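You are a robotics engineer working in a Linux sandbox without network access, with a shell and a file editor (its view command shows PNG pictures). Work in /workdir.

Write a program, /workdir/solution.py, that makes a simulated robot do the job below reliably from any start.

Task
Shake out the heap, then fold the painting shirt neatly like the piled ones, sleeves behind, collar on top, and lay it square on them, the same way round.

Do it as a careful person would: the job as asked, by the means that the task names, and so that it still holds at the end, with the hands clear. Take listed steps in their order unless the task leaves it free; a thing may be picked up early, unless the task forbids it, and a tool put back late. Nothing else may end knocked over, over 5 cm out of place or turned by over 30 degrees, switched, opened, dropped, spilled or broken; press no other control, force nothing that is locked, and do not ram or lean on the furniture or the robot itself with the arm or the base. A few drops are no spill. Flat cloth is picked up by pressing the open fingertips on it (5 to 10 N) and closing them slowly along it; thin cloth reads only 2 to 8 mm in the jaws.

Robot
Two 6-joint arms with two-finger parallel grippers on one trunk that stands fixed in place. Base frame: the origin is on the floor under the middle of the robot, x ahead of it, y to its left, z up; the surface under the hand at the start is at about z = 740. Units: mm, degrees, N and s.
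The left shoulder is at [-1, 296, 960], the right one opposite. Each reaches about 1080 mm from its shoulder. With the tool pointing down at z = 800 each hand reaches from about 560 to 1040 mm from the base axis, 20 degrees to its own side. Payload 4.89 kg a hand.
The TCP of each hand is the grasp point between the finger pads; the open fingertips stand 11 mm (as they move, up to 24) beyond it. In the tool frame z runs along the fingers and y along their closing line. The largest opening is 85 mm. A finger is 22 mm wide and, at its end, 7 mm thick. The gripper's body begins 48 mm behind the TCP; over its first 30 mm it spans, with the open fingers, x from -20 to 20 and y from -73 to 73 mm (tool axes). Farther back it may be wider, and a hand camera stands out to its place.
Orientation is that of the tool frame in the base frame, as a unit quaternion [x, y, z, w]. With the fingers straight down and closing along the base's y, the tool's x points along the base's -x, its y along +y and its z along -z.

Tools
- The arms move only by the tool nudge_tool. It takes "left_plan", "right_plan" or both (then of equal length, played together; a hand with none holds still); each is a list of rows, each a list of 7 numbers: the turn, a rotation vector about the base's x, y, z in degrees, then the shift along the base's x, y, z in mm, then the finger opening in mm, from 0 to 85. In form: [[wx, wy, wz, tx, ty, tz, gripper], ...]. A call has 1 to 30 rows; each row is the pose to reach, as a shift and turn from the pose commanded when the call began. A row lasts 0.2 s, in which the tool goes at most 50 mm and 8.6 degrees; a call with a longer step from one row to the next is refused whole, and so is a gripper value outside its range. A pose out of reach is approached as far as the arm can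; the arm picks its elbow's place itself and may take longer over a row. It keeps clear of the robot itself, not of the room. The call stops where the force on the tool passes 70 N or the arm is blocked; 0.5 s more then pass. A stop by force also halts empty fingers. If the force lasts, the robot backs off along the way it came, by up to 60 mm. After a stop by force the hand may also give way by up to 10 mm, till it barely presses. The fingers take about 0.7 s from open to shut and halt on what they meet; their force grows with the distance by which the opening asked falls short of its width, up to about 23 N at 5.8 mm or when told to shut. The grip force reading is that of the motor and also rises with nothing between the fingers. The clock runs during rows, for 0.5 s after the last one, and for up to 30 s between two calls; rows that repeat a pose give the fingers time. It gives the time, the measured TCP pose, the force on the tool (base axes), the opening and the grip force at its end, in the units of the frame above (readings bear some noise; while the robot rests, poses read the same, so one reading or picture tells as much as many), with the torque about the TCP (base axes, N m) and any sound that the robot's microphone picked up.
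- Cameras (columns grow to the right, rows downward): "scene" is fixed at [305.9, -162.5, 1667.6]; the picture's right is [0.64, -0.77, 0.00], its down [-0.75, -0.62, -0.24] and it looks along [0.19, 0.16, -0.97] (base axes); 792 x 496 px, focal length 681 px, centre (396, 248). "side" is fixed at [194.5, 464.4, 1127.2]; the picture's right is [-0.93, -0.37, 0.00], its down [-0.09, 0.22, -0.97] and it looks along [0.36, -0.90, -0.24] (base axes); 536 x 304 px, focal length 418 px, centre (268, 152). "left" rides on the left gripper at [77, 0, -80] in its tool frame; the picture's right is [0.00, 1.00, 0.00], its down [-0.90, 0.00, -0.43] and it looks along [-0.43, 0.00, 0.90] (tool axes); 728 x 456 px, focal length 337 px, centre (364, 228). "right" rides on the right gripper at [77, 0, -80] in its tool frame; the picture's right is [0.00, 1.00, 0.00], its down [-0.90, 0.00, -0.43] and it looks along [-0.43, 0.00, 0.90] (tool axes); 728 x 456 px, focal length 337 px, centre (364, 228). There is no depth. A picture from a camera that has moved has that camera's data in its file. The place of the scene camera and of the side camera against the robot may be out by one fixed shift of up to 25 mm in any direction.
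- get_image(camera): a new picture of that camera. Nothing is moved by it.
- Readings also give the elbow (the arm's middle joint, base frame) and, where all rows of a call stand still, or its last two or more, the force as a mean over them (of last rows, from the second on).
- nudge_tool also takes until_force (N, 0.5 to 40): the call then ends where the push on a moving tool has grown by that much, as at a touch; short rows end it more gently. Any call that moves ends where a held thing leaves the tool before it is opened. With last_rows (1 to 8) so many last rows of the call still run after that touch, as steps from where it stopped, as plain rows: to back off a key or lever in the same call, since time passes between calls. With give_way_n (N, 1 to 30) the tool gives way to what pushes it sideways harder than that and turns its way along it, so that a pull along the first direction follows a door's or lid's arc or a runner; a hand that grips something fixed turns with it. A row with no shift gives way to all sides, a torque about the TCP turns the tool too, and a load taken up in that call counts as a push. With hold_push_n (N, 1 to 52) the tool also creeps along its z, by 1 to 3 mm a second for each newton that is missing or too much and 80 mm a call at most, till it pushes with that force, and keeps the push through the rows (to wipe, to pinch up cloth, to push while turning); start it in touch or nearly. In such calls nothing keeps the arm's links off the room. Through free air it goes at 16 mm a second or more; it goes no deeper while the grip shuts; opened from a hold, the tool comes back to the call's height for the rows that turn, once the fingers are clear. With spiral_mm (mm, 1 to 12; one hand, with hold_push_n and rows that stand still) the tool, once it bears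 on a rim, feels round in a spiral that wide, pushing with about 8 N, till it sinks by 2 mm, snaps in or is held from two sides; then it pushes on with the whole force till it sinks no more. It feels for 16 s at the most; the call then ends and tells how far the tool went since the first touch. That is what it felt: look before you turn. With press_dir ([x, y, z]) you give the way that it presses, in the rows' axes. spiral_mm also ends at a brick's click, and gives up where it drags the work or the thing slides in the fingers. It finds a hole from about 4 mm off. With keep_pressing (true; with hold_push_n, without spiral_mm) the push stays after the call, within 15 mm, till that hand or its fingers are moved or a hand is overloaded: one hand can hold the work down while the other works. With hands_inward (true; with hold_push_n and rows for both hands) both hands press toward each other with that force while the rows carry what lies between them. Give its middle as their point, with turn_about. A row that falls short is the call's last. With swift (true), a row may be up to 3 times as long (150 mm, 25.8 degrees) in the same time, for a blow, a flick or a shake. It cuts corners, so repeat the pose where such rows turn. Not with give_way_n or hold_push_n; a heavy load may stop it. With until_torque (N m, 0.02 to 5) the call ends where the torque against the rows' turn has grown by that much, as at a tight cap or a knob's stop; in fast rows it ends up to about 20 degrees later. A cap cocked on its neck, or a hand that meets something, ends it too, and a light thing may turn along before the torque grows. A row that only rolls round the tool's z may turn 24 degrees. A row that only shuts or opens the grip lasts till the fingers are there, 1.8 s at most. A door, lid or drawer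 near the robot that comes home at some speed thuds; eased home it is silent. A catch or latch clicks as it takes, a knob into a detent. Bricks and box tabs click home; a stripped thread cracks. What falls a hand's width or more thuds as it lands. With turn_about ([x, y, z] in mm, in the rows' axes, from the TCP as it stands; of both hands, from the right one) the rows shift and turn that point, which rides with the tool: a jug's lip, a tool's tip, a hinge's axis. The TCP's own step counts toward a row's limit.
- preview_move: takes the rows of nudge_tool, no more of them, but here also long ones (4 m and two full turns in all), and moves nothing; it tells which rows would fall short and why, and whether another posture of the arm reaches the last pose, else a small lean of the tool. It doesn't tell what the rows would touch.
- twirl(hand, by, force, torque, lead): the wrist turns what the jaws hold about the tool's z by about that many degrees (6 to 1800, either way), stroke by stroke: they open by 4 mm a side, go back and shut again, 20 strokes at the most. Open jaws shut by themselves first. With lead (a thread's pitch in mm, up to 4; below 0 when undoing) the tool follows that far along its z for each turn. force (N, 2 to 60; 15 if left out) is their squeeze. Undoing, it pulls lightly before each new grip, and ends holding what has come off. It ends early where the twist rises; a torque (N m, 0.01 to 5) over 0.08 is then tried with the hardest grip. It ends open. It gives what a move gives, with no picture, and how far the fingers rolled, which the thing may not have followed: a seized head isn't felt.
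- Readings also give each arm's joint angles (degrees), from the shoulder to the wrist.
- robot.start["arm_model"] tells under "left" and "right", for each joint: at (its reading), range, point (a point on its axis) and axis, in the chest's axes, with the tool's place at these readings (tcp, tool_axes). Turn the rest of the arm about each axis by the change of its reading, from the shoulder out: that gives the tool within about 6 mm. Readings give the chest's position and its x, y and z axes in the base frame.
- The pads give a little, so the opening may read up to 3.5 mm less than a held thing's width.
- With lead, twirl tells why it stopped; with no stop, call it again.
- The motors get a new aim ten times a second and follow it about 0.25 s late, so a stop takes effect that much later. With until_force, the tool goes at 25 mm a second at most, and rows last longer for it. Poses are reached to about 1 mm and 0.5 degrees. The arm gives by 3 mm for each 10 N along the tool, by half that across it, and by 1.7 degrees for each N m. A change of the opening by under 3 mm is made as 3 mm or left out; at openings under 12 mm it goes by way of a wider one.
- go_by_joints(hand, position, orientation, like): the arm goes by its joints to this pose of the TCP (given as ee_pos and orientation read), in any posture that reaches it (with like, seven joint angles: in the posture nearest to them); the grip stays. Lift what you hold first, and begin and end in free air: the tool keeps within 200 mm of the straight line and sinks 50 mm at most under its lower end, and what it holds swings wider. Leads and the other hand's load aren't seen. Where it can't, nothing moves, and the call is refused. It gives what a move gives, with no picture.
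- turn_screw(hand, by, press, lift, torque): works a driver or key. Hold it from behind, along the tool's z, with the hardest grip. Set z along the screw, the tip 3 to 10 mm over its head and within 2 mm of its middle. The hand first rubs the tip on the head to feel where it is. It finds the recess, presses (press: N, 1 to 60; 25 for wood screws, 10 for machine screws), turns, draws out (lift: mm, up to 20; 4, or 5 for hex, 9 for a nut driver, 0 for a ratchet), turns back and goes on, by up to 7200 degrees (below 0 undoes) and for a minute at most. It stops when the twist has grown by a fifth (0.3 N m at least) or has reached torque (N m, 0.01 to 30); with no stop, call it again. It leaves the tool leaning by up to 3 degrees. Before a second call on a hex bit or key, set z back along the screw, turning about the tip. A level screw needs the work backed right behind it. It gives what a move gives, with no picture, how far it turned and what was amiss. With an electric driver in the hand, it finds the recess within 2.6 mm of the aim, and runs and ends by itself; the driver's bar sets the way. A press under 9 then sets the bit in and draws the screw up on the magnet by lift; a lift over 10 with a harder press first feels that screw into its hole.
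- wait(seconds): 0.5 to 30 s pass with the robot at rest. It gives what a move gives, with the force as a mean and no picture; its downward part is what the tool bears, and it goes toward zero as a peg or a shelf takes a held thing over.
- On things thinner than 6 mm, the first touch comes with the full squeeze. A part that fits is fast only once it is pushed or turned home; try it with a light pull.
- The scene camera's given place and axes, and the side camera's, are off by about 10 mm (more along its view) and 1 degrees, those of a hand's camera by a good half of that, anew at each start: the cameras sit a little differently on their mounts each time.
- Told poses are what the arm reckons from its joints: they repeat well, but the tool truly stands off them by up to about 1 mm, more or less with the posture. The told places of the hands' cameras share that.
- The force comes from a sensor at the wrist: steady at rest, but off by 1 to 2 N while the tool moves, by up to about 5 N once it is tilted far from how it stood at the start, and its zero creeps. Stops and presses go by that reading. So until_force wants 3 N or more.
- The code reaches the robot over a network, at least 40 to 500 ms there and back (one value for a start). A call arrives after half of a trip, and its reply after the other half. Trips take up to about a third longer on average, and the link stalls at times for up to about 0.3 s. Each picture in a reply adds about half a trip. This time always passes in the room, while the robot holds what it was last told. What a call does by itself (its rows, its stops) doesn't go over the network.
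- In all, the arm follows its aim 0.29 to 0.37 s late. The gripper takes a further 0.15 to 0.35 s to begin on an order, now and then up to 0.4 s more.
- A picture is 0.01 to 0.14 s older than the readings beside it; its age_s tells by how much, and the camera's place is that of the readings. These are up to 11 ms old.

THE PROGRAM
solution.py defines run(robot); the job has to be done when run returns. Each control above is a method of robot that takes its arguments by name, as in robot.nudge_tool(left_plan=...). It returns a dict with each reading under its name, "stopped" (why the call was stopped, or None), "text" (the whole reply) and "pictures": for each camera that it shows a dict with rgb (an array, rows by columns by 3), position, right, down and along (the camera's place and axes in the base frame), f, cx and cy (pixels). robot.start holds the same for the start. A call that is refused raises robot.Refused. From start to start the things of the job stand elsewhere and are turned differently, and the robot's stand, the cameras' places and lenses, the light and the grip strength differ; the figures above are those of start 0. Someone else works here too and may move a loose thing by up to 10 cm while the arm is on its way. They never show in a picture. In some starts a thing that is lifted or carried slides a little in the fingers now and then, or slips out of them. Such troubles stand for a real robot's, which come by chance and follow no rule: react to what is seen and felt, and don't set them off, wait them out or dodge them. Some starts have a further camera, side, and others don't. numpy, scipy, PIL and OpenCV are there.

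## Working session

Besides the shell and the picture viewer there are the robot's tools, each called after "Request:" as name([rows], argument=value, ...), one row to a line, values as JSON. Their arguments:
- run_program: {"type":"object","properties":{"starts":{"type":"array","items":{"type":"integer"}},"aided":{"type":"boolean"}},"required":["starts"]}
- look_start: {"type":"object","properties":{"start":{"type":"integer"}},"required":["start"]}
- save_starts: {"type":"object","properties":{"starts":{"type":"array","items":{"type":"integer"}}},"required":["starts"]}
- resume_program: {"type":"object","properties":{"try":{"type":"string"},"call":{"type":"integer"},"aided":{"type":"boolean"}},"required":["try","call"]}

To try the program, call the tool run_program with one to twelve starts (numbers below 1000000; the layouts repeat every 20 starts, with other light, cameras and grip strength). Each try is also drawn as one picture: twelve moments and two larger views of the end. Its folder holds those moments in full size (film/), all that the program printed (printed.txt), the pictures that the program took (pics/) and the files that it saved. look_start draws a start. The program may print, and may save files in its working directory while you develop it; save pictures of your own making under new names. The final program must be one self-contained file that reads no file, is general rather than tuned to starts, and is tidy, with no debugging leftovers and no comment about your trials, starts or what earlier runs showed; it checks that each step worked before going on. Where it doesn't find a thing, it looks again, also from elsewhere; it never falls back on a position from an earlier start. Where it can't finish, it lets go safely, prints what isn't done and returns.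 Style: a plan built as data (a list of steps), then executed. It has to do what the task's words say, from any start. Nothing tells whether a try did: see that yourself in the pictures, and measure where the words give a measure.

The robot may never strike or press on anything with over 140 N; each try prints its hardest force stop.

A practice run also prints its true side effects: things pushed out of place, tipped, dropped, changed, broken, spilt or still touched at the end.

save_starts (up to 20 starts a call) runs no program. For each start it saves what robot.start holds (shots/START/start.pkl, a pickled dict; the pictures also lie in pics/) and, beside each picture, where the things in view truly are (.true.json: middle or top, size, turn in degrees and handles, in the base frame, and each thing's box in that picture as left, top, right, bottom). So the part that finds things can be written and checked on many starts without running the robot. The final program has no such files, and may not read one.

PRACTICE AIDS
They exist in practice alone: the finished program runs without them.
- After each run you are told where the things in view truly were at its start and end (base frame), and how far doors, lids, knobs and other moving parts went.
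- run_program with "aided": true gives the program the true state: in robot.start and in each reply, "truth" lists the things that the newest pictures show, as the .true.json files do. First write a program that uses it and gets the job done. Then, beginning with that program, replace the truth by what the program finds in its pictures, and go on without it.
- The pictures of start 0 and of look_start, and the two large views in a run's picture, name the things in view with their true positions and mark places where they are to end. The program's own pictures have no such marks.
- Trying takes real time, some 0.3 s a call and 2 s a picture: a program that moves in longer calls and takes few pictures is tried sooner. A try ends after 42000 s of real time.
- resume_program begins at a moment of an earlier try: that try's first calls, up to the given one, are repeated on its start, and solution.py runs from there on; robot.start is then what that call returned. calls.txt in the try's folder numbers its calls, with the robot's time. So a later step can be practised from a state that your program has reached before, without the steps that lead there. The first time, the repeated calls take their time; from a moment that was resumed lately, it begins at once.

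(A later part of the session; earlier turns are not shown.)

```bash
cd /workdir && wc -l main.py && cat main.py | sed -n 1,420p
```

```text
861 main.py
"""Shake out a heaped T-shirt, fold it like the piled ones and lay it on them.

Lengths are in mm and angles in degrees, in the robot's base frame.
"""
import cv2
import numpy as np
from scipy import ndimage
from scipy.optimize import least_squares
from scipy.spatial.transform import Rotation

HANDS = ('left', 'right')
SIDE = {'left': 1, 'right': -1}
CAMERAS_OUT = {'left': -90, 'right': 90}    # yaws of two hands side by side that close along x
X, Y, Z = np.eye(3)
AHEAD = X[:2]
DOWN = Rotation.from_quat([0, 1, 0, 0])
TABLE = 741.0                       # height of the table top
TIP = 24.0                          # shut fingertips beyond the TCP
CAMERA = np.array([77, 0, -80 - TIP])   # hand camera from the fingertips, tool axes

# The garment. u runs from the tips of the neck toward the hem, v across from the middle.
LENGTH, HEM_WIDTH = 437, 312
SLEEVE_TIP = (108, 236)
FOLDED_LENGTH, FOLDED_WIDTH = 229, 189
DOTS_U = 155.5                      # the row of dots in the print
DOTS = ('pink', 'green', 'red', 'blue')     # from the wearer's right to left

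MAP_ORIGIN, MAP_SIZE = np.array([100., -950.]), (950, 1500)
HEM_X = 718                         # both arms reach all of a shirt whose hem lies here


class Trouble(Exception):
    """A step did not work out."""


_log = None  #DEV
def log(*a):  #DEV
    global _log  #DEV
    _log = _log or open('log.txt', 'w')  #DEV
    print(*[np.round(x, 1).tolist() if isinstance(x, (np.ndarray, np.floating, float)) else x for x in a], file=_log, flush=True)  #DEV
# ---------------------------------------------------------------- plane geometry

def unit(v):
    return np.asarray(v, float) / np.linalg.norm(v)


def perp(v):
    """v turned a quarter turn to the left."""
    return np.array([-v[1], v[0]])


def heading(v):
    return np.degrees(np.arctan2(v[1], v[0]))


def toward(angle):
    return np.array([np.cos(np.radians(angle)), np.sin(np.radians(angle))])


def wrap(angle, about=0, period=360):
    return (angle - about + period / 2) % period - period / 2 + about


class Frame:
    """Places (u, v) on a shirt whose collar points along `up`; v grows to the robot's left."""

    def __init__(self, origin, up):
        self.origin, self.up = origin, unit(up)
        self.across = perp(self.up) * np.sign(self.up[0])

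    def at(self, u, v):
        return self.origin - self.up * u + self.across * v

    def of(self, points):
        return np.stack([(self.origin - points) @ self.up, (points - self.origin) @ self.across], -1)


# ---------------------------------------------------------------- hand poses
# A pose is [x, y, z of the fingertips, yaw, lean x, lean y, opening]. At yaw 0 the fingers close
# along y; the lean is a vector, in degrees, toward the side to which the hand's body tilts.

def pose(xy, z, yaw=0, lean=(0, 0), opening=0):
    return np.array([*xy, z, yaw, *lean, opening], float)


def rotation(p):
    tilt = Rotation.from_rotvec([-p[5], p[4], 0], degrees=True)
    return tilt * Rotation.from_euler('z', p[3], degrees=True) * DOWN


def yaw_and_lean(turn, yaw_near):
    body = -turn.apply(Z)
    lean = toward(heading(body)) * np.degrees(np.arccos(np.clip(body[2], -1, 1)))
    upright = Rotation.from_rotvec([lean[1], -lean[0], 0], degrees=True) * turn * DOWN.inv()
    return wrap(upright.as_rotvec(degrees=True)[2], yaw_near), lean


def changed(p, shift=(0, 0), rise=0, xy=None, z=None, yaw=None, lean=None, opening=None):
    q = p.copy()
    q[:3] += [*shift, rise]
    for part, value in ((slice(0, 2), xy), (2, z), (3, yaw), (slice(4, 6), lean), (6, opening)):
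        if value is not None:
            q[part] = value
    return q


def undercut(p):
    """How far the lowest corner of the fingers lies below the pose's point."""
    turn = rotation(p)
    return 11 * abs(turn.apply(X)[2]) + (p[6] / 2 + 3) * abs(turn.apply(Y)[2])


def edge_pose(xy, z, out, lean, yaw_near, opening=0):
    """A hand that leans toward `out` and closes along it, as for taking an edge."""
    return pose(xy, z, wrap(heading(out) + 90, yaw_near, 180), out * lean, opening)


def holding_pose(hand, xy, z, forward, pitch=0, splay=0, rolls=CAMERAS_OUT):
    """One of two hands that hold an edge side by side, pitched toward `forward` and splayed outward."""
    turn = Rotation.from_euler('ZYX', [heading(forward), pitch, -SIDE[hand] * splay], degrees=True)
    turn = turn * Rotation.from_euler('z', rolls[hand], degrees=True) * DOWN
    return pose(xy, z, *yaw_and_lean(turn, heading(forward) + rolls[hand]))


def abreast(middle, z, width, rolls, forward=AHEAD, pitch=0):
    return {h: holding_pose(h, middle + perp(forward) * SIDE[h] * width / 2, z, forward, pitch, 0, rolls)
            for h in HANDS}


def rolls_for(first_turn, last_turn=0):
    """Which way round the hands take an edge, so that their wrists can follow as the pair turns."""
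    mean = (first_turn + last_turn) / 2
    return CAMERAS_OUT if abs(mean) < 20 else dict.fromkeys(HANDS, -90 * np.sign(mean))


def one_after_another(*stages):
    return {h: [stage[h] for stage in stages] for h in stages[0]}


def eye_pose(place, yaw=0, lean=(0, 0)):
    """The pose that puts the hand's camera at `place`."""
    p = pose(place[:2], place[2], yaw, lean, 85)
    p[:3] -= rotation(p).apply(CAMERA)
    return p


def arch(start, end, height):
    """The way of an edge that is folded over."""
    shares = (.33, .62, .9, 1, .9, .62, .33, 0)
    return [changed(start + (end - start) * i / 8, rise=height * share) for i, share in enumerate(shares, 1)]


PARKED = {'left': pose((430, 370), 980, opening=85), 'right': pose((430, -420), 1000, opening=85)}


# ---------------------------------------------------------------- the arms

class Arms:
    """Moves the hands along ways: {hand: pose or list of poses}."""

    def __init__(self, robot):
        self.robot, self.reading = robot, robot.start
        self.opening = {h: 0 if self.width(h) < 11 else min(85, self.width(h)) for h in HANDS}

    def width(self, hand):
        return self.reading[hand + '_grip_width']

    def pose(self, hand):
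        turn = Rotation.from_quat(self.reading[hand + '_orientation'])
        joints = self.reading[hand + '_joint angles']
        tip = self.reading[hand + '_ee_pos'] + turn.apply(Z) * TIP
        return pose(tip[:2], tip[2], *yaw_and_lean(turn, SIDE[hand] * (joints[6] - joints[0])), self.opening[hand])

    def gap(self):
        return np.linalg.norm(self.pose('left')[:2] - self.pose('right')[:2])

    def plans(self, ways):
        plans = {}
        for hand, way in ways.items():
            back = Rotation.from_quat(self.reading[hand + '_orientation']).inv()
            plans[hand + '_plan'] = [
                [*(rotation(p) * back).as_rotvec(degrees=True).tolist(),
                 *(p[:3] - rotation(p).apply(Z) * TIP - self.reading[hand + '_ee_pos']).tolist(), float(p[6])]
                for p in np.atleast_2d(way)]
        return plans

    def rows(self, ways, step, turn):
        """The ways cut into rows that are no longer than step and turn."""
        ways = np.stack([np.r_[[self.pose(h)], np.atleast_2d(way)] for h, way in ways.items()], 1)
        rows = []
        for start, end in zip(ways, ways[1:]):
            change = end - start
            angle = np.linalg.norm(change[:, 3:6], axis=1)
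            length = np.linalg.norm(change[:, :3], axis=1) + np.radians(angle) * TIP
            count = int(np.ceil(max(1, length.max() / step, angle.max() / turn)))
            rows += [np.c_[(start + change * i / count)[:, :6], end[:, 6]] for i in range(1, count + 1)]
        return np.array(rows)

    def move(self, ways, step=45, turn=8, rest=0, **options):
        """Follow the ways. True if until_force ended the move; any other stop is Trouble."""
        rows = self.rows(ways, step, turn)
        rows = np.r_[rows, np.repeat(rows[-1:], rest, 0)]
        calls = max(np.ceil(len(rows) / 30), np.ceil(np.ptp(rows[..., 3], axis=0).max() / 140))
        for part in np.array_split(rows, calls):
            ways = dict(zip(ways, part.swapaxes(0, 1)))
            self.reading = self.robot.nudge_tool(**self.plans(ways), **options)
            self.opening.update({h: way[-1, 6] for h, way in ways.items()})
            stopped = self.reading.get('stopped')
            if stopped and 'until_force' in options and 'as much as was asked' in stopped:
                return True
            if stopped:
                self.say('STOPPED')  #DEV
                raise Trouble(stopped)
            for hand, way in ways.items():
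                miss = self.pose(hand) - way[-1]
                if 'hold_push_n' not in options and max(np.linalg.norm(miss[:3]) / 2, np.linalg.norm(miss[3:6])) > 6:
                    self.say('SHORT'); log(way[-1], self.reading['text'][-900:])  #DEV
                    raise Trouble(f'the {hand} hand fell short')
        return False

    def fly(self, **ways):
        """A quick move of empty hands."""
        self.move(ways, step=80, turn=20, rest=1, swift=True)

    def reaches(self, ways):
        text = self.robot.preview_move(**self.plans(ways))['text']
        if 'short' in text: log('   preview', text[:150])  #DEV
        return 'short' not in text

    def first_in_reach(self, choices, ways_of):
        for choice in choices:
            if self.reaches(ways_of(choice)):
                log('   choice', choice)  #DEV
                return choice
        raise Trouble('the cloth is out of reach')

    def pinch(self, grips, slide=0, least=1.0):
        """Press the open fingers down at grips, slide them the way they point, and shut them."""
        self.move({h: changed(p, rise=undercut(p) + 4) for h, p in grips.items()})
        ways = {}
        for hand, grip in grips.items():
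            p = self.pose(hand)
            way = [p, p] + [changed(p, shift=-unit(grip[4:6]) * slide * i / 3) for i in range(4 if slide else 0)]
            ways[hand] = way + [changed(way[-1], opening=0)]
        self.move(ways, hold_push_n=7, press_dir=[0, 0, -1])
        self.say('pinched')  #DEV
        self.check_hold(grips, least)

    def check_hold(self, hands=HANDS, least=1.0):
        for hand in hands:
            if self.width(hand) < least:
                raise Trouble(f'the {hand} hand does not hold the cloth')

    def release(self, away, opening=24):
        """Open, draw the fingers off the cloth by `away` and lift them."""
        self.move({h: release_way(self.pose(h), shift, opening) for h, shift in away.items()})

    def picture(self):
        reply = self.robot.get_image(camera='right')
        for t in reply.get('truth') or []:  #DEV
            if 'own_corners' in t: log('   truth', *[np.array(t[k]).astype(int).tolist() for k in ('own_corners', 'neck')], t['lies_open'], t['top_z'])  #DEV
        return reply['pictures']['right']
    def say(self, tag):  #DEV
        l = self.reading  #DEV
        log(f"[{tag}] t={l['time']} {(l.get('stopped') or '')[:90]}", *[f"{h[0]}:{np.round(self.pose(h)[:6]).astype(int).tolist()} F{l[h+'_wrist_force']} g{self.width(h)}" for h in HANDS])  #DEV


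def release_way(p, away, opening=24):
    q = changed(p, opening=opening)
    q[2] += undercut(q) - undercut(p)
    return [q, q, q] + [changed(q, away, rise, lean=q[4:6] * share) for rise, share in ((6, 1), (40, .8), (90, .6))]


# ---------------------------------------------------------------- seeing

def camera(picture, mount):
    """Place and axes of the camera; mount is the error of the told ones (shift, then turn)."""
    axes = np.array([picture[k] for k in ('right', 'down', 'along')], float).T
    return picture['position'] + axes @ mount[:3], axes @ Rotation.from_rotvec(mount[3:], degrees=True).as_matrix()


def lens(picture):
    return np.array([[picture['f'], 0, picture['cx'] - .5], [0, picture['f'], picture['cy'] - .5], [0, 0, 1]])


def project(picture, mount, points):
    place, axes = camera(picture, mount)
    rays = (points - place) @ axes @ lens(picture).T
    return rays[..., :2] / rays[..., 2:]


def fit_mount(sights, points):
    """The mount error and the points' places that best explain (picture, pixels) pairs."""
    def misfit(v):
        pixels = [(project(picture, v[:6], v[6:].reshape(-1, 3)) - seen).ravel() for picture, seen in sights]
        return np.r_[np.concatenate(pixels) / .5, v[:3] / 6, v[3:6] / .6]

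    fit = least_squares(misfit, np.r_[np.zeros(6), points.ravel()], loss='soft_l1')
    return fit.x[:6], fit.x[6:].reshape(-1, 3), np.sqrt(np.mean(fit.fun[:-6] ** 2)) * .5


def disc(radius):
    return cv2.getStructuringElement(cv2.MORPH_ELLIPSE, (2 * radius + 1, 2 * radius + 1))


class TopView:
    """Pictures redrawn as seen from straight above, a cell for each millimetre, for things at height z."""

    def __init__(self, mount, z):
        self.mount, self.z = mount, z
        self.rgb = np.zeros((*MAP_SIZE[::-1], 3), np.float32)
        self.seen = np.zeros(MAP_SIZE[::-1], bool)

    def add(self, picture, leave_out=None):
        """Fill the cells not seen so far; leave_out gives the corners of a body to be ignored."""
        place, axes = camera(picture, self.mount)
        to_pixels = lens(picture) @ axes.T @ np.c_[X, Y, np.r_[MAP_ORIGIN, self.z] - place]

        def redraw(image):
            return cv2.warpPerspective(image, to_pixels, MAP_SIZE, flags=cv2.INTER_LINEAR | cv2.WARP_INVERSE_MAP)

        rgb = np.array(picture['rgb'], np.float32)[..., :3]
        grey = (rgb.min(2) > .7 * rgb.max(2)) & (rgb.max(2) > 70)
        if grey.any():
            rgb *= 180 / np.median(rgb[grey], 0)
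        rgb = cv2.GaussianBlur(redraw(rgb), (0, 0), .8)
        if leave_out is not None:
            shadow = place + (leave_out - place) * (self.z - place[2]) / (leave_out[:, 2:] - place[2])
            cv2.fillConvexPoly(rgb, cv2.convexHull((shadow[:, :2] - MAP_ORIGIN).astype(np.int32)), (180, 180, 180))
        rows, columns = np.indices(grey.shape)
        right, down = (columns - picture['cx']) / picture['f'], (rows - picture['cy']) / picture['f']
        past_fingers = (down < .09) | ((abs(right) < .2) & (down < .55))
        new = (cv2.erode(redraw(past_fingers.astype(np.float32)), disc(3)) > .99) & ~self.seen
        self.rgb[new] = rgb[new]
        self.seen |= new
        r, g, b = np.moveaxis(self.rgb, 2, 0)
        self.tints = {'pink': np.minimum(r - g, 3 * (b - .9 * g)) / (r + 20),
                      'green': (g - np.maximum(r, b)) / (g + 20),
                      'red': np.minimum(r - 1.6 * g, 1.5 * r - 3 * b) / (r + 20),
                      'blue': (b - np.maximum(r, g)) / (b + 20)}
        yellow = (b < .54 * r) & (g > .6 * r) & (g < 1.02 * r) & (r > 28)
        cloth = (yellow | (np.max(list(self.tints.values()), 0) > .15)).astype(np.uint8)
        self.cloth = cv2.morphologyEx(cv2.morphologyEx(cloth, cv2.MORPH_OPEN, disc(1)), cv2.MORPH_CLOSE, disc(2))
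        return self

    def outlines(self):
        """The outlines of the pieces of cloth, the largest first, anticlockwise in steps of 2 mm."""
        found = cv2.findContours(self.cloth, cv2.RETR_EXTERNAL, cv2.CHAIN_APPROX_NONE)[0]
        found = sorted((c for c in found if cv2.contourArea(c) > 4000), key=cv2.contourArea, reverse=True)
        return [evenly(c[:, 0] + MAP_ORIGIN) for c in found]

    def cut_off(self, outline):
        """The points of an outline that lie at the rim of what was seen."""
        columns, rows = (outline - MAP_ORIGIN).astype(int).T
        return outline[cv2.erode(self.seen.astype(np.uint8), disc(4))[rows, columns] == 0]

    def spots(self, tint, whole=True):
        """The middles of the dots of that tint; with whole false, also of dots that are partly hidden."""
        strength = self.tints[tint]
        labels = ndimage.label(strength > .12)[0]
        found = []
        for label, box in enumerate(ndimage.find_objects(labels), 1):
            spot = labels[box] == label
            weight = np.clip(strength[box] / np.percentile(strength[box][spot], 80) - .4, 0, .3) * spot
            size = (weight > 0).sum()
            if (150 < size < 700 and max(spot.shape) < 1.5 * min(spot.shape)) or (not whole and 40 < size < 700):
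                found.append(ndimage.center_of_mass(weight)[::-1] + MAP_ORIGIN + [box[1].start, box[0].start])
        return found

    def dot_rows(self):
        """Every complete row of the print's dots, in the order of DOTS."""
        pinks, greens, reds, blues = map(self.spots, DOTS)
        return [np.array([pink, green, red, blue])
                for blue in blues for red in reds if 20 < np.linalg.norm(red - blue) < 36
                for green in greens if np.linalg.norm(green - 2 * red + blue) < 8
                for pink in pinks if np.linalg.norm(pink - 3 * red + 2 * blue) < 12]

    def wearers_right(self, outline):
        """The way to the wearer's right on this piece of cloth, or None if its print does not show."""
        blues, reds = ([p for p in self.spots(tint, False) if depth(outline, p) > 0] for tint in ('blue', 'red'))
        pairs = [red - blue for blue in blues for red in reds if 12 < np.linalg.norm(red - blue) < 40]
        return unit(pairs[0]) if pairs else None


def evenly(outline):
    points = ndimage.gaussian_filter1d(outline, 2, axis=0, mode='wrap')
    if cv2.contourArea(points.astype(np.float32), True) < 0:
        points = points[::-1]
    points = np.r_[points, points[:1]]
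    run_length = np.r_[0, np.cumsum(np.linalg.norm(np.diff(points, axis=0), axis=1))]
    at = np.arange(0, run_length[-1], 2)
    return np.c_[np.interp(at, run_length, points[:, 0]), np.interp(at, run_length, points[:, 1])]


def depth(outline, point):
    """How far the point lies inside the outline."""
    return cv2.pointPolygonTest(outline.astype(np.float32), tuple(map(float, point)), True)


def extreme(points, way):
    """The tip of the points in that direction."""
    reach = points @ unit(way)
    near_tip = (reach > reach.max() - 3) & (np.linalg.norm(points - points[reach.argmax()], axis=1) < 25)
    return points[near_tip].mean(0)


def far_ends(outline):
    distances = np.linalg.norm(outline[:, None] - outline, axis=2)
    return outline[list(np.unravel_index(distances.argmax(), distances.shape))]


def find_hem(outline):
    """Two square corners a hem's width apart with a straight edge between them; the shirt lies to their left."""
    count, span = len(outline), 15
    bend = wrap(heading((np.roll(outline, -span, 0) - outline).T) - heading((outline - np.roll(outline, span, 0)).T))
    corners = np.flatnonzero((bend > 30) & (bend >= ndimage.maximum_filter1d(bend, 2 * span + 1, mode='wrap')))
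    best, hem = 3.6, None
    for i in corners:
        for j in corners:
            width = np.linalg.norm(outline[j] - outline[i])
```

```bash
cd /workdir && sed -n 420,900p main.py
```

```text
            width = np.linalg.norm(outline[j] - outline[i])
            if not HEM_WIDTH - 65 < width < HEM_WIDTH + 40:
                continue
            inward = perp(outline[j] - outline[i]) / width
            bow = (outline[np.arange(i, i + (j - i) % count) % count] - outline[i]) @ inward
            skew = [wrap(heading(outline[(k + step) % count] - outline[k]) - heading(inward))
                    for k, step in ((i, -35), (j, 35))]
            misfit = abs(bow).max() / 12 + np.sum(np.square(skew)) / 30 ** 2 + ((width - HEM_WIDTH) / 38) ** 2
            if misfit < best:
                best, hem = misfit, outline[[i, j]]
    log('   hem', hem if hem is not None else None, best)  #DEV
    return hem


def edge_point(outline, point, out):
    """Where the line through `point` along `out` leaves the cloth."""
    offsets = outline - point
    beside = (abs(offsets @ perp(out)) < 6) & (abs(offsets @ out) < 45)
    return point + out * (offsets[beside] @ out).max() if beside.any() else point


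def neck_frame(outline, foot, up):
    """The frame from the middle of the neck to `foot`, the middle of the other end."""
    frame = Frame(foot, up)
    for _ in range(3):
        v = frame.of(outline)[:, 1]
        tips = [extreme(outline[(v * side > 5) & (v * side < 85)], frame.up + .2 * side * frame.across)
                for side in (1, -1)]
        frame = Frame(np.mean(tips, 0), np.mean(tips, 0) - foot)
    return frame


def side_edge(frame, outline, side, first, last):
    """How far out one side lies, every 10 mm from u = first to u = last."""
    u, v = frame.of(outline).T
    return np.array([np.max(v[abs(u - at) < 5] * side, initial=0) for at in np.arange(first, last, 10)])


# ---------------------------------------------------------------- the job

LEANS = (35, 30, 25, 20, 14, 8)


class Job:
    def __init__(self, robot):
        self.arms = Arms(robot)
        self.mount = np.zeros(6)
        self.pile = self.pile_top = None        # frame and height of the pile's top shirt
        self.view = self.outline = None         # the shirt as last seen
        self.shirt = self.length = None         # its frame and its length in that frame
        self.middle_y = 0

    # -- looking

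    def look(self, eye=None, z=TABLE + 4):
        """See the whole outline of the shirt, adding pictures from elsewhere as needed."""
        arms, view = self.arms, TopView(self.mount, z)
        eye = np.array((325, self.middle_y) if eye is None else eye, float)
        elsewhere = [(470, 0), (300, -250), (300, 220), (470, -300), (470, 220)]
        pile_body = np.array([[*self.pile.at(u, v), height] for u in (-20, FOLDED_LENGTH + 20)
                              for v in (-115, 115) for height in (TABLE, self.pile_top + 5)])
        self.park_left()
        for _ in range(6):
            arms.fly(right=eye_pose(np.r_[np.clip(eye, (250, -350), (480, 220)), TABLE + 530]))
            outlines = view.add(arms.picture(), pile_body).outlines()
            cut = view.cut_off(outlines[0]) if outlines else []
            if outlines and not len(cut):
                break
            eye = cut[len(cut) // 2] - (130, 0) if outlines else elsewhere.pop() if elsewhere else eye
        if not outlines:
            raise Trouble('the shirt is not to be seen')
        self.view, self.outline = view, outlines[0]
        self.shots = getattr(self, 'shots', 0) + 1  #DEV
        cv2.imwrite(f'top{self.shots:02d}.jpg', np.clip(view.rgb[650:1250, 110:710, ::-1], 0, 255).transpose(1, 0, 2)[::-1, ::-1])  #DEV

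    def park_left(self):
        if np.linalg.norm(self.arms.pose('left')[:3] - PARKED['left'][:3]) > 20:
            self.arms.fly(left=PARKED['left'])

    def pile_dots(self, eye, near=None):
        """A picture from the pose `eye`, and the pile's dots in it or None."""
        self.arms.fly(right=eye)
        picture, z = self.arms.picture(), self.pile_top or TABLE + 36
        rows = TopView(self.mount, z).add(picture).dot_rows()
        rows = [row for row in rows if near is None or np.linalg.norm(row.mean(0) - near) < 130]
        return picture, np.c_[min(rows, key=lambda row: row[0, 1]), [z] * 4] if rows else None

    def set_pile(self, dots):
        up = perp(unit(dots[3, :2] - dots[0, :2]))
        self.pile, self.pile_top = Frame(dots[:, :2].mean(0) + up * DOTS_U, up), dots[:, 2].mean()
        log('   pile', self.pile.origin, heading(up), self.pile_top)  #DEV

    def find_pile(self):
        """Find the pile by its print, and learn from several views of it how the hand camera sits."""
        self.park_left()
        for xy in ((490, -450), (490, -620), (450, -250), (560, -450)):
            dots = self.pile_dots(pose(xy, 1120, lean=(15, 0), opening=85))[1]
            if dots is not None:
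                break
        else:
            raise Trouble('the pile is not to be seen')
        sights = []
        for yaw, lean, distance, aside in (
                (0, (25, 0), 300, (50, 0)), (70, (20, 20), 260, (30, 0)), (70, (0, -12), 330, (0, 0)),
                (0, (-5, 0), 300, (0, 100)), (-60, (15, -25), 280, (40, -60)), (-60, (25, 15), 240, (0, 0)),
                (0, (45, 0), 220, (0, -60))):
            ray = rotation(pose((0, 0), 0, yaw, lean)).apply([-.2, 0, .98])
            eye = eye_pose(dots.mean(0) - ray * distance + [*aside, 0], yaw, lean)
            if self.arms.reaches({'right': eye}):
                picture, seen = self.pile_dots(eye, dots.mean(0)[:2])
                if seen is not None:
                    sights.append((picture, project(picture, self.mount, seen)))
        self.arms.fly(right=pose((490, -450), 1080, lean=(10, 0), opening=85))
        if len(sights) < 4:
            raise Trouble('the pile was seen from too few sides')
        mount, dots, pixel_error = fit_mount(sights, dots)
        log('   mount', len(sights), np.round(mount, 2).tolist(), dots, round(pixel_error, 2))  #DEV
        if pixel_error > 1:
            raise Trouble('the views of the pile do not agree')
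        self.mount = mount
        self.set_pile(dots)
        self.middle_y = max(0, max(self.pile.at(u, FOLDED_WIDTH / 2)[1] for u in (0, FOLDED_LENGTH)) + 265)

    # -- opening the shirt

    def take(self, grips_at, slide=0, least=1.0, leans=LEANS):
        """Bring both hands over grips_at(lean), with the most lean in reach, and pinch."""
        arms = self.arms
        grips = grips_at(leans[0])
        far, near = sorted(HANDS, key=lambda h: -grips[h][0])
        in_line = grips[far][0] - grips[near][0] > abs(grips[far][1] - grips[near][1])
        ready = {h: pose((450, SIDE[h] * 230), 990, grips[h][3], opening=grips[h][6]) for h in HANDS}
        arms.fly(**ready)

        def above(p):
            return changed(p, rise=70)

        def entry(lean):
            g = grips_at(lean)
            return {far: [above(g[far])] * 2 + [g[far]], near: [ready[near] if in_line else above(g[near]), above(g[near]), g[near]]}

        lean = arms.first_in_reach(leans, entry)
        arms.fly(**{h: way[:1 + in_line] for h, way in entry(lean).items()})
        arms.pinch(grips_at(lean), slide, least)

    def withdraw(self):
        """Take the empty hands back to their own sides, the nearer one first if they stand in line."""
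        arms = self.arms
        now = {h: arms.pose(h) for h in HANDS}
        far, near = sorted(HANDS, key=lambda h: -now[h][0])
        home = {'left': PARKED['left'], 'right': pose((450, -200), 1020, opening=85)}
        if now[far][0] - now[near][0] > abs(now[far][1] - now[near][1]):
            arms.fly(**{near: home[near]})
        arms.fly(**home)

    def hang_and_shake(self, rolls, height, width, widest):
        """Lift what both hands hold, draw it taut and shake it. Gives the width at which it is held."""
        arms, middle, z = self.arms, np.array([500, self.middle_y]), TABLE + height
        arms.move({h: changed(arms.pose(h), rise=50) for h in HANDS})
        arms.move(one_after_another(abreast(middle, TABLE + height * .55, np.clip(arms.gap(), 220, widest), rolls),
                                    abreast(middle, z, width, rolls)))
        taut = arms.move(abreast(middle, z, widest, rolls), step=10, until_force=4)
        arms.say('taut')  #DEV
        width = arms.gap() - 8 * taut
        swings = [abreast(middle + AHEAD * way * 70, z + 10 + way * 15, width, rolls) for way in (1, -1, 1, -1)]
        arms.move(one_after_another(*swings, abreast(middle, z, width, rolls)), step=148, rest=2, swift=True)
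        arms.check_hold()
        return width

    def trail(self, rolls, width, start, end, first_pitch, last_pitches):
        """Lay the hanging shirt down: the hands go from `start` down to `end`, leaning the way they go."""
        arms, start, end = self.arms, np.array(start, float), np.array(end, float)
        way = unit((end - start)[:2])
        forward = np.abs(way)
        sign = way @ forward

        def ways(last_pitch):
            stages = []
            for on, down, turned in ((0, 0, 0), (.14, .11, 0), (.77, .79, .5), (.93, .94, 1), (1, 1, 1)):
                place = start + (end - start) * (on, on, down)
                pitch = sign * (first_pitch + (last_pitch - first_pitch) * turned)
                stages.append(abreast(place[:2], place[2], width, rolls, forward, pitch))
            return one_after_another(*stages)

        pitch = arms.first_in_reach(last_pitches, lambda pitch: {
            h: w + release_way(w[-1], way * pitch / 2)[3:] for h, w in ways(pitch).items()})
        arms.move(ways(pitch))
        arms.say('laid')  #DEV
        arms.check_hold()
        arms.release({h: way * pitch / 2 for h in HANDS})
        self.withdraw()

    def shake_by_ends(self):
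        """Shake the shirt out by the two points of it that lie farthest apart."""
        self.look(self.outline.mean(0) - (60, 0))
        ends = sorted(far_ends(self.outline), key=lambda p: -p[1])
        line = unit(ends[0] - ends[1])
        turn = wrap(heading(line) - 90)
        rolls = rolls_for(turn)
        log('   ends', *ends)  #DEV
        self.take(lambda lean: {h: pose(end - line * SIDE[h] * 14, TABLE + 2, turn + rolls[h], line * SIDE[h] * lean, 36)
                                for h, end in zip(HANDS, ends)}, leans=(12, 6, 0))
        width = self.hang_and_shake(rolls, 365, 360, 520)
        self.trail(rolls, width, (685, self.middle_y, TABLE + 365), (340, self.middle_y, TABLE + 25), 20, (0,))

    def lay_by_hem(self, hem):
        """Hang the shirt by its hem and lay it face down, hem away from the robot.

        That needs the wearer's right in the left hand. Where the arms would have to cross for it,
        the shirt is laid down a quarter turn round, from where either hand can take either corner.
        """
        out = -perp(unit(hem[1] - hem[0]))
        right = self.view.wearers_right(self.outline)
        corners = hem[::-1] if right is None or right @ (hem[1] - hem[0]) > 0 else hem
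        crossed = abs(wrap(heading(corners[0] - corners[1]) - 90)) > 112
        corners = corners[::-1] if crossed else corners
        line = unit(corners[0] - corners[1])
        log('   by hem', right if right is not None else None, crossed, heading(line))  #DEV
        spots = {h: edge_point(self.outline, corner - line * SIDE[h] * 12, out) for h, corner in zip(HANDS, corners)}
        turn = wrap(heading(line) - 90)
        rolls = rolls_for(turn, 90 * crossed)
        self.take(lambda lean: {h: edge_pose(spot + out * 22, TABLE, out, lean, turn + rolls[h], 30)
                                for h, spot in spots.items()}, slide=31)
        width = self.hang_and_shake(rolls, LENGTH + 25, HEM_WIDTH - 50, HEM_WIDTH - 20)
        y, high, low = self.middle_y, TABLE + LENGTH + 25, TABLE + 10
        if crossed:
            self.trail(rolls, width, (465, y + 130, high), (465, y - 70, low), 20, (38, 30, 22))
        else:
            self.trail(rolls, width, (HEM_X - LENGTH - 13, y, high), (HEM_X - 8, y, low), 0, (38, 33, 28, 22))

    def lies_ready(self, hem):
        """Whether the shirt lies spread out, face down and where it can be folded."""
        foot, up = hem.mean(0), perp(unit(hem[1] - hem[0]))
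        if up @ AHEAD > -.96 or abs(foot[0] - HEM_X) > 35 or self.view.wearers_right(self.outline) is not None:
            return False
        self.shirt = neck_frame(self.outline, foot, up)
        self.length = self.shirt.of(edge_point(self.outline, foot, -up))[0]
        body = [side_edge(self.shirt, self.outline, side, 240, LENGTH - 40) for side in (1, -1)]
        sleeves = [side_edge(self.shirt, self.outline, side, 60, 220).max() for side in (1, -1)]
        log('   flat?', self.shirt.origin, heading(self.shirt.up), heading(up), self.length, np.min(body), np.max(body), np.array(sleeves))  #DEV
        return (abs(self.length - LENGTH) < 20 and self.shirt.up @ up > np.cos(np.radians(7))
                and np.min(body) > HEM_WIDTH / 2 - 30 and np.max(body) < HEM_WIDTH / 2 + 20
                and min(sleeves) > HEM_WIDTH / 2 + 25)

    def spread_out(self):
        for _ in range(6):
            self.look()
            hem = find_hem(self.outline)
            if hem is None:
                self.shake_by_ends()
            elif self.lies_ready(hem):
                return
            else:
                self.lay_by_hem(hem)
        raise Trouble('the shirt does not lie flat')

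    # -- folding

    def fold_over(self, ends_at, arch_share, step):
        """Carry the held edge over to ends_at(lean), with the most lean in reach, and let go."""
        arms = self.arms

        def ways(lean):
            return {h: arch(arms.pose(h), end, arch_share * np.linalg.norm(end[:2] - arms.pose(h)[:2]))
                    for h, end in ends_at(lean).items()}

        def away(way):
            return unit(way[-1][:2] - way[0][:2]) * 22

        chosen = ways(arms.first_in_reach(LEANS, lambda lean: {
            h: way + release_way(way[-1], away(way))[3:] for h, way in ways(lean).items()}))
        arms.move(chosen, step=step)
        arms.say('folded')  #DEV
        arms.release({h: away(way) for h, way in chosen.items()})
        self.withdraw()

    def fold_side(self, side):
        """Fold one side with its sleeve onto the back."""
        shirt, crease = self.shirt, FOLDED_WIDTH / 2 + 3
        out, u = shirt.across * side, shirt.of(self.outline)[:, 0]
        hem_hand, sleeve_hand = HANDS[::side]
        corner = extreme(self.outline[u > LENGTH / 2], out - shirt.up)
        spots = {sleeve_hand: extreme(self.outline[u < LENGTH / 2], out),
                 hem_hand: edge_point(self.outline, corner + shirt.up * 11, out)}
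        held = {sleeve_hand: SLEEVE_TIP, hem_hand: shirt.of(spots[hem_hand]) * (1, side)}
        heights = {sleeve_hand: TABLE + 20, hem_hand: TABLE + 14}
        log('   side', side, *[shirt.of(p) for p in spots.values()])  #DEV
        self.take(lambda lean: {h: edge_pose(spot + out * 22, TABLE, out, lean, 0, 30) for h, spot in spots.items()},
                  slide=31)
        self.fold_over(lambda lean: {
            h: edge_pose(shirt.at(u, side * (2 * crease - v + 12)), heights[h], -out, lean, 0)
            for h, (u, v) in held.items()}, .36, 30)
        self.look()
        edge = side_edge(shirt, self.outline, side, 45, self.length - 15)
        log('   edge', edge[::3].astype(int).tolist())  #DEV
        if abs(edge - FOLDED_WIDTH / 2).max() > 30:
            raise Trouble('the side did not fold straight')

    def fold_in_half(self):
        """Fold the hem up to the shoulders."""
        shirt = self.shirt
        v = {h: SIDE[h] * (side_edge(shirt, self.outline, SIDE[h], self.length - 45, self.length - 15).mean() - 18)
             for h in HANDS}
        spots = {h: edge_point(self.outline, shirt.at(self.length, v[h]), -shirt.up) for h in HANDS}
        outs = {h: unit(-shirt.up + .2 * SIDE[h] * shirt.across) for h in HANDS}
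        self.take(lambda lean: {h: edge_pose(spots[h] + outs[h] * 22, TABLE, outs[h], lean, -SIDE[h] * 90, 30)
                                for h in HANDS}, slide=36)
        self.fold_over(lambda lean: {h: holding_pose(h, shirt.at(44, v[h]), TABLE + 24, -shirt.up, -lean, 7)
                                     for h in HANDS}, .4, 35)
        self.look(z=TABLE + 9)
        self.measure_bundle()

    def measure_bundle(self):
        shirt = self.shirt
        end = shirt.of(self.outline)[:, 0].max()
        left, right = (side_edge(shirt, self.outline, side, end - 55, end - 15).mean() for side in (1, -1))
        foot = edge_point(self.outline, shirt.at(end, (left - right) / 2), -shirt.up)
        self.shirt = neck_frame(self.outline, foot, shirt.up)
        self.length = self.shirt.of(foot)[0]
        edges = np.array([side_edge(self.shirt, self.outline, side, 45, self.length - 20) for side in (1, -1)])
        log('   bundle', self.shirt.origin, heading(self.shirt.up), self.length, edges[:, ::2].astype(int).tolist())  #DEV
        if abs(self.length - FOLDED_LENGTH) > 25 or abs(edges - FOLDED_WIDTH / 2).max() > 28:
            raise Trouble('the folded shirt is not the size of the others')

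    # -- stacking

    def look_at_pile(self):
        """See where the pile stands now."""
        near = self.pile.at(DOTS_U, 0)
        for aside, height in (((0, 0), 330), ((0, 0), 450), ((60, 90), 450), ((60, -90), 450)):
            place = np.r_[near + aside, self.pile_top + height]
            eye = eye_pose(np.r_[max(place[0], 330), place[1:]], lean=(22, 0))
            dots = self.pile_dots(eye, near)[1] if self.arms.reaches({'right': eye}) else None
            if dots is not None:
                return self.set_pile(dots)
        raise Trouble('the pile is not to be seen')

    def laying_ways(self, held, short, pitches, splays):
        """The hands' ways that lay the hanging bundle `short` mm off its place on the pile."""
        pile, ways = self.pile, {}
        diagonal = unit(pile.at(FOLDED_LENGTH, FOLDED_WIDTH) - pile.origin)
        for hand, (u, v) in held.items():
            hanging = self.length - u
            end = pile.at(u + 4, v) + diagonal * short
            ways[hand] = [
                holding_pose(hand, end - pile.up * (hanging + 8) * back, self.pile_top + 14 + hanging * up, pile.up,
                             np.interp(back, (.1, 1), pitches[hand][::-1]), splays[hand])
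                for back, up in ((1, 1.15), (1, .97), (.7, .83), (.4, .56), (.15, .22), (.05, .04), (0, 0))]
        return ways

    def stack(self):
        """Hang the bundle by the corners of its collar end and lay it face up on the pile.

        Where the left arm cannot reach that far, it lets go short of the place and the right hand
        draws the bundle home along its diagonal.
        """
        arms, shirt = self.arms, self.shirt
        self.look_at_pile()
        spots = {h: shirt.at(52, SIDE[h] * (side_edge(shirt, self.outline, SIDE[h], 50, 90).mean() - 15)) for h in HANDS}
        outs = {h: unit(shirt.up + .2 * SIDE[h] * shirt.across) for h in HANDS}
        self.take(lambda lean: {h: edge_pose(spots[h] + outs[h] * 27, TABLE, outs[h], lean, -SIDE[h] * 90, 44)
                                for h in HANDS}, slide=27, least=4)
        held = {h: shirt.of(arms.pose(h)[:2]) for h in HANDS}
        hanging = self.length - 52
        arms.move({h: [holding_pose(h, shirt.at(u + hanging * on, v), TABLE + hanging * up, -shirt.up, pitch, 10)
                       for on, up, pitch in ((.3, .6, -20), (.7, .95, -6), (.9, 1.45, 0))]
                   for h, (u, v) in held.items()}, step=30)
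        gap = arms.gap()
        arms.move({h: changed(arms.pose(h), shirt.across * SIDE[h] * 16) for h in HANDS}, step=4, until_force=3)
        arms.say('taut')  #DEV
        for hand in HANDS:
            held[hand][1] += SIDE[hand] * max(0, arms.gap() - gap - 8) / 2
        arms.check_hold(least=4)

        def ways(choice):
            short, first_pitch, left_pitch, left_splay = choice
            pitches = {'left': (min(first_pitch, left_pitch), left_pitch), 'right': (first_pitch, 42)}
            return self.laying_ways(held, short, pitches, {'left': left_splay, 'right': 10})

        def away(hand, choice):
            return self.pile.up * (30 if hand == 'right' else choice[2] * .7)

        choices = [(0, 25, 42, 10), (0, 40, 42, 10), (0, 25, 35, 20), (0, 40, 40, 25), (0, 25, 28, 30), (0, 20, 20, 40)]
        choices += [(short, 20, 8, 45) for short in range(0, 260, 20)]
        choice = arms.first_in_reach(choices, lambda choice: {
            h: way + release_way(way[-1], away(h, choice))[3:] for h, way in ways(choice).items()})
        chosen = ways(choice)
        arms.move({h: way[0] for h, way in chosen.items()}, step=30, rest=2)
        arms.check_hold(least=4)
        arms.picture()  #DEV
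        arms.move({h: way[1:] for h, way in chosen.items()}, step=25)
        arms.say('laid')  #DEV
        arms.picture()  #DEV
        if choice[0]:
            arms.release({'left': away('left', choice)})
            arms.picture()  #DEV
            arms.move({'right': ways((0, *choice[1:]))['right'][-1]}, step=15)
            arms.release({'right': away('right', choice)})
        else:
            arms.release({h: away(h, choice) for h in HANDS})
        arms.fly(left=pose((480, 0), 980, opening=85))
        self.park_left()

    def inspect(self):
        old = self.pile
        near = old.at(FOLDED_LENGTH / 2, 0)
        self.arms.fly(right=eye_pose(np.r_[max(near[0], 330), near[1], self.pile_top + 400], lean=(22, 0)))
        picture = self.arms.picture()
        view = TopView(self.mount, self.pile_top + 15).add(picture)
        for row in view.dot_rows(): log('   dots', old.of(row.mean(0)), wrap(heading(row[3] - row[0]) + 90 - heading(old.up)))  #DEV
        grid = np.stack(np.meshgrid(np.arange(-60, 290, .7), np.arange(175, -175, -.7), indexing='ij'), -1)  #DEV
        xy = (old.origin - old.up * grid[..., :1] + old.across * grid[..., 1:] - MAP_ORIGIN).astype(np.float32)  #DEV
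        im = np.clip(cv2.remap(view.rgb, xy[..., 0], xy[..., 1], cv2.INTER_LINEAR)[..., ::-1], 0, 255).astype(np.uint8).copy()  #DEV
        cv2.rectangle(im, (int(80.5 / .7), int(60 / .7)), (int(269.5 / .7), int(289 / .7)), (255, 0, 0), 1); cv2.imwrite('final.jpg', im)  #DEV
        self.arms.fly(right=eye_pose(np.r_[near + old.up * 230 + old.across * 60, self.pile_top + 150], heading(old.up), old.up * 72)); self.arms.picture()  #DEV

    def clear_hands(self):
        self.arms.fly(**PARKED)


PLAN = [
    ('find the pile', Job.find_pile, ()),
    ('shake the shirt out and spread it face down', Job.spread_out, ()),
    ('fold in the left side', Job.fold_side, (1,)),
    ('fold in the right side', Job.fold_side, (-1,)),
    ('fold the hem up to the collar', Job.fold_in_half, ()),
    ('lay the shirt on the pile', Job.stack, ()),
    ('check the pile', Job.inspect, ()),
    ('clear the hands', Job.clear_hands, ()),
]


def run(robot):
    job = Job(robot)
    for name, action, arguments in PLAN:
        log('==', name, job.arms.reading['time'])  #DEV
        try:
            action(job, *arguments)
        except Trouble as trouble:
            log('TROUBLE', trouble)  #DEV
            print(f'Not done: {name} ({trouble})')
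            return
```

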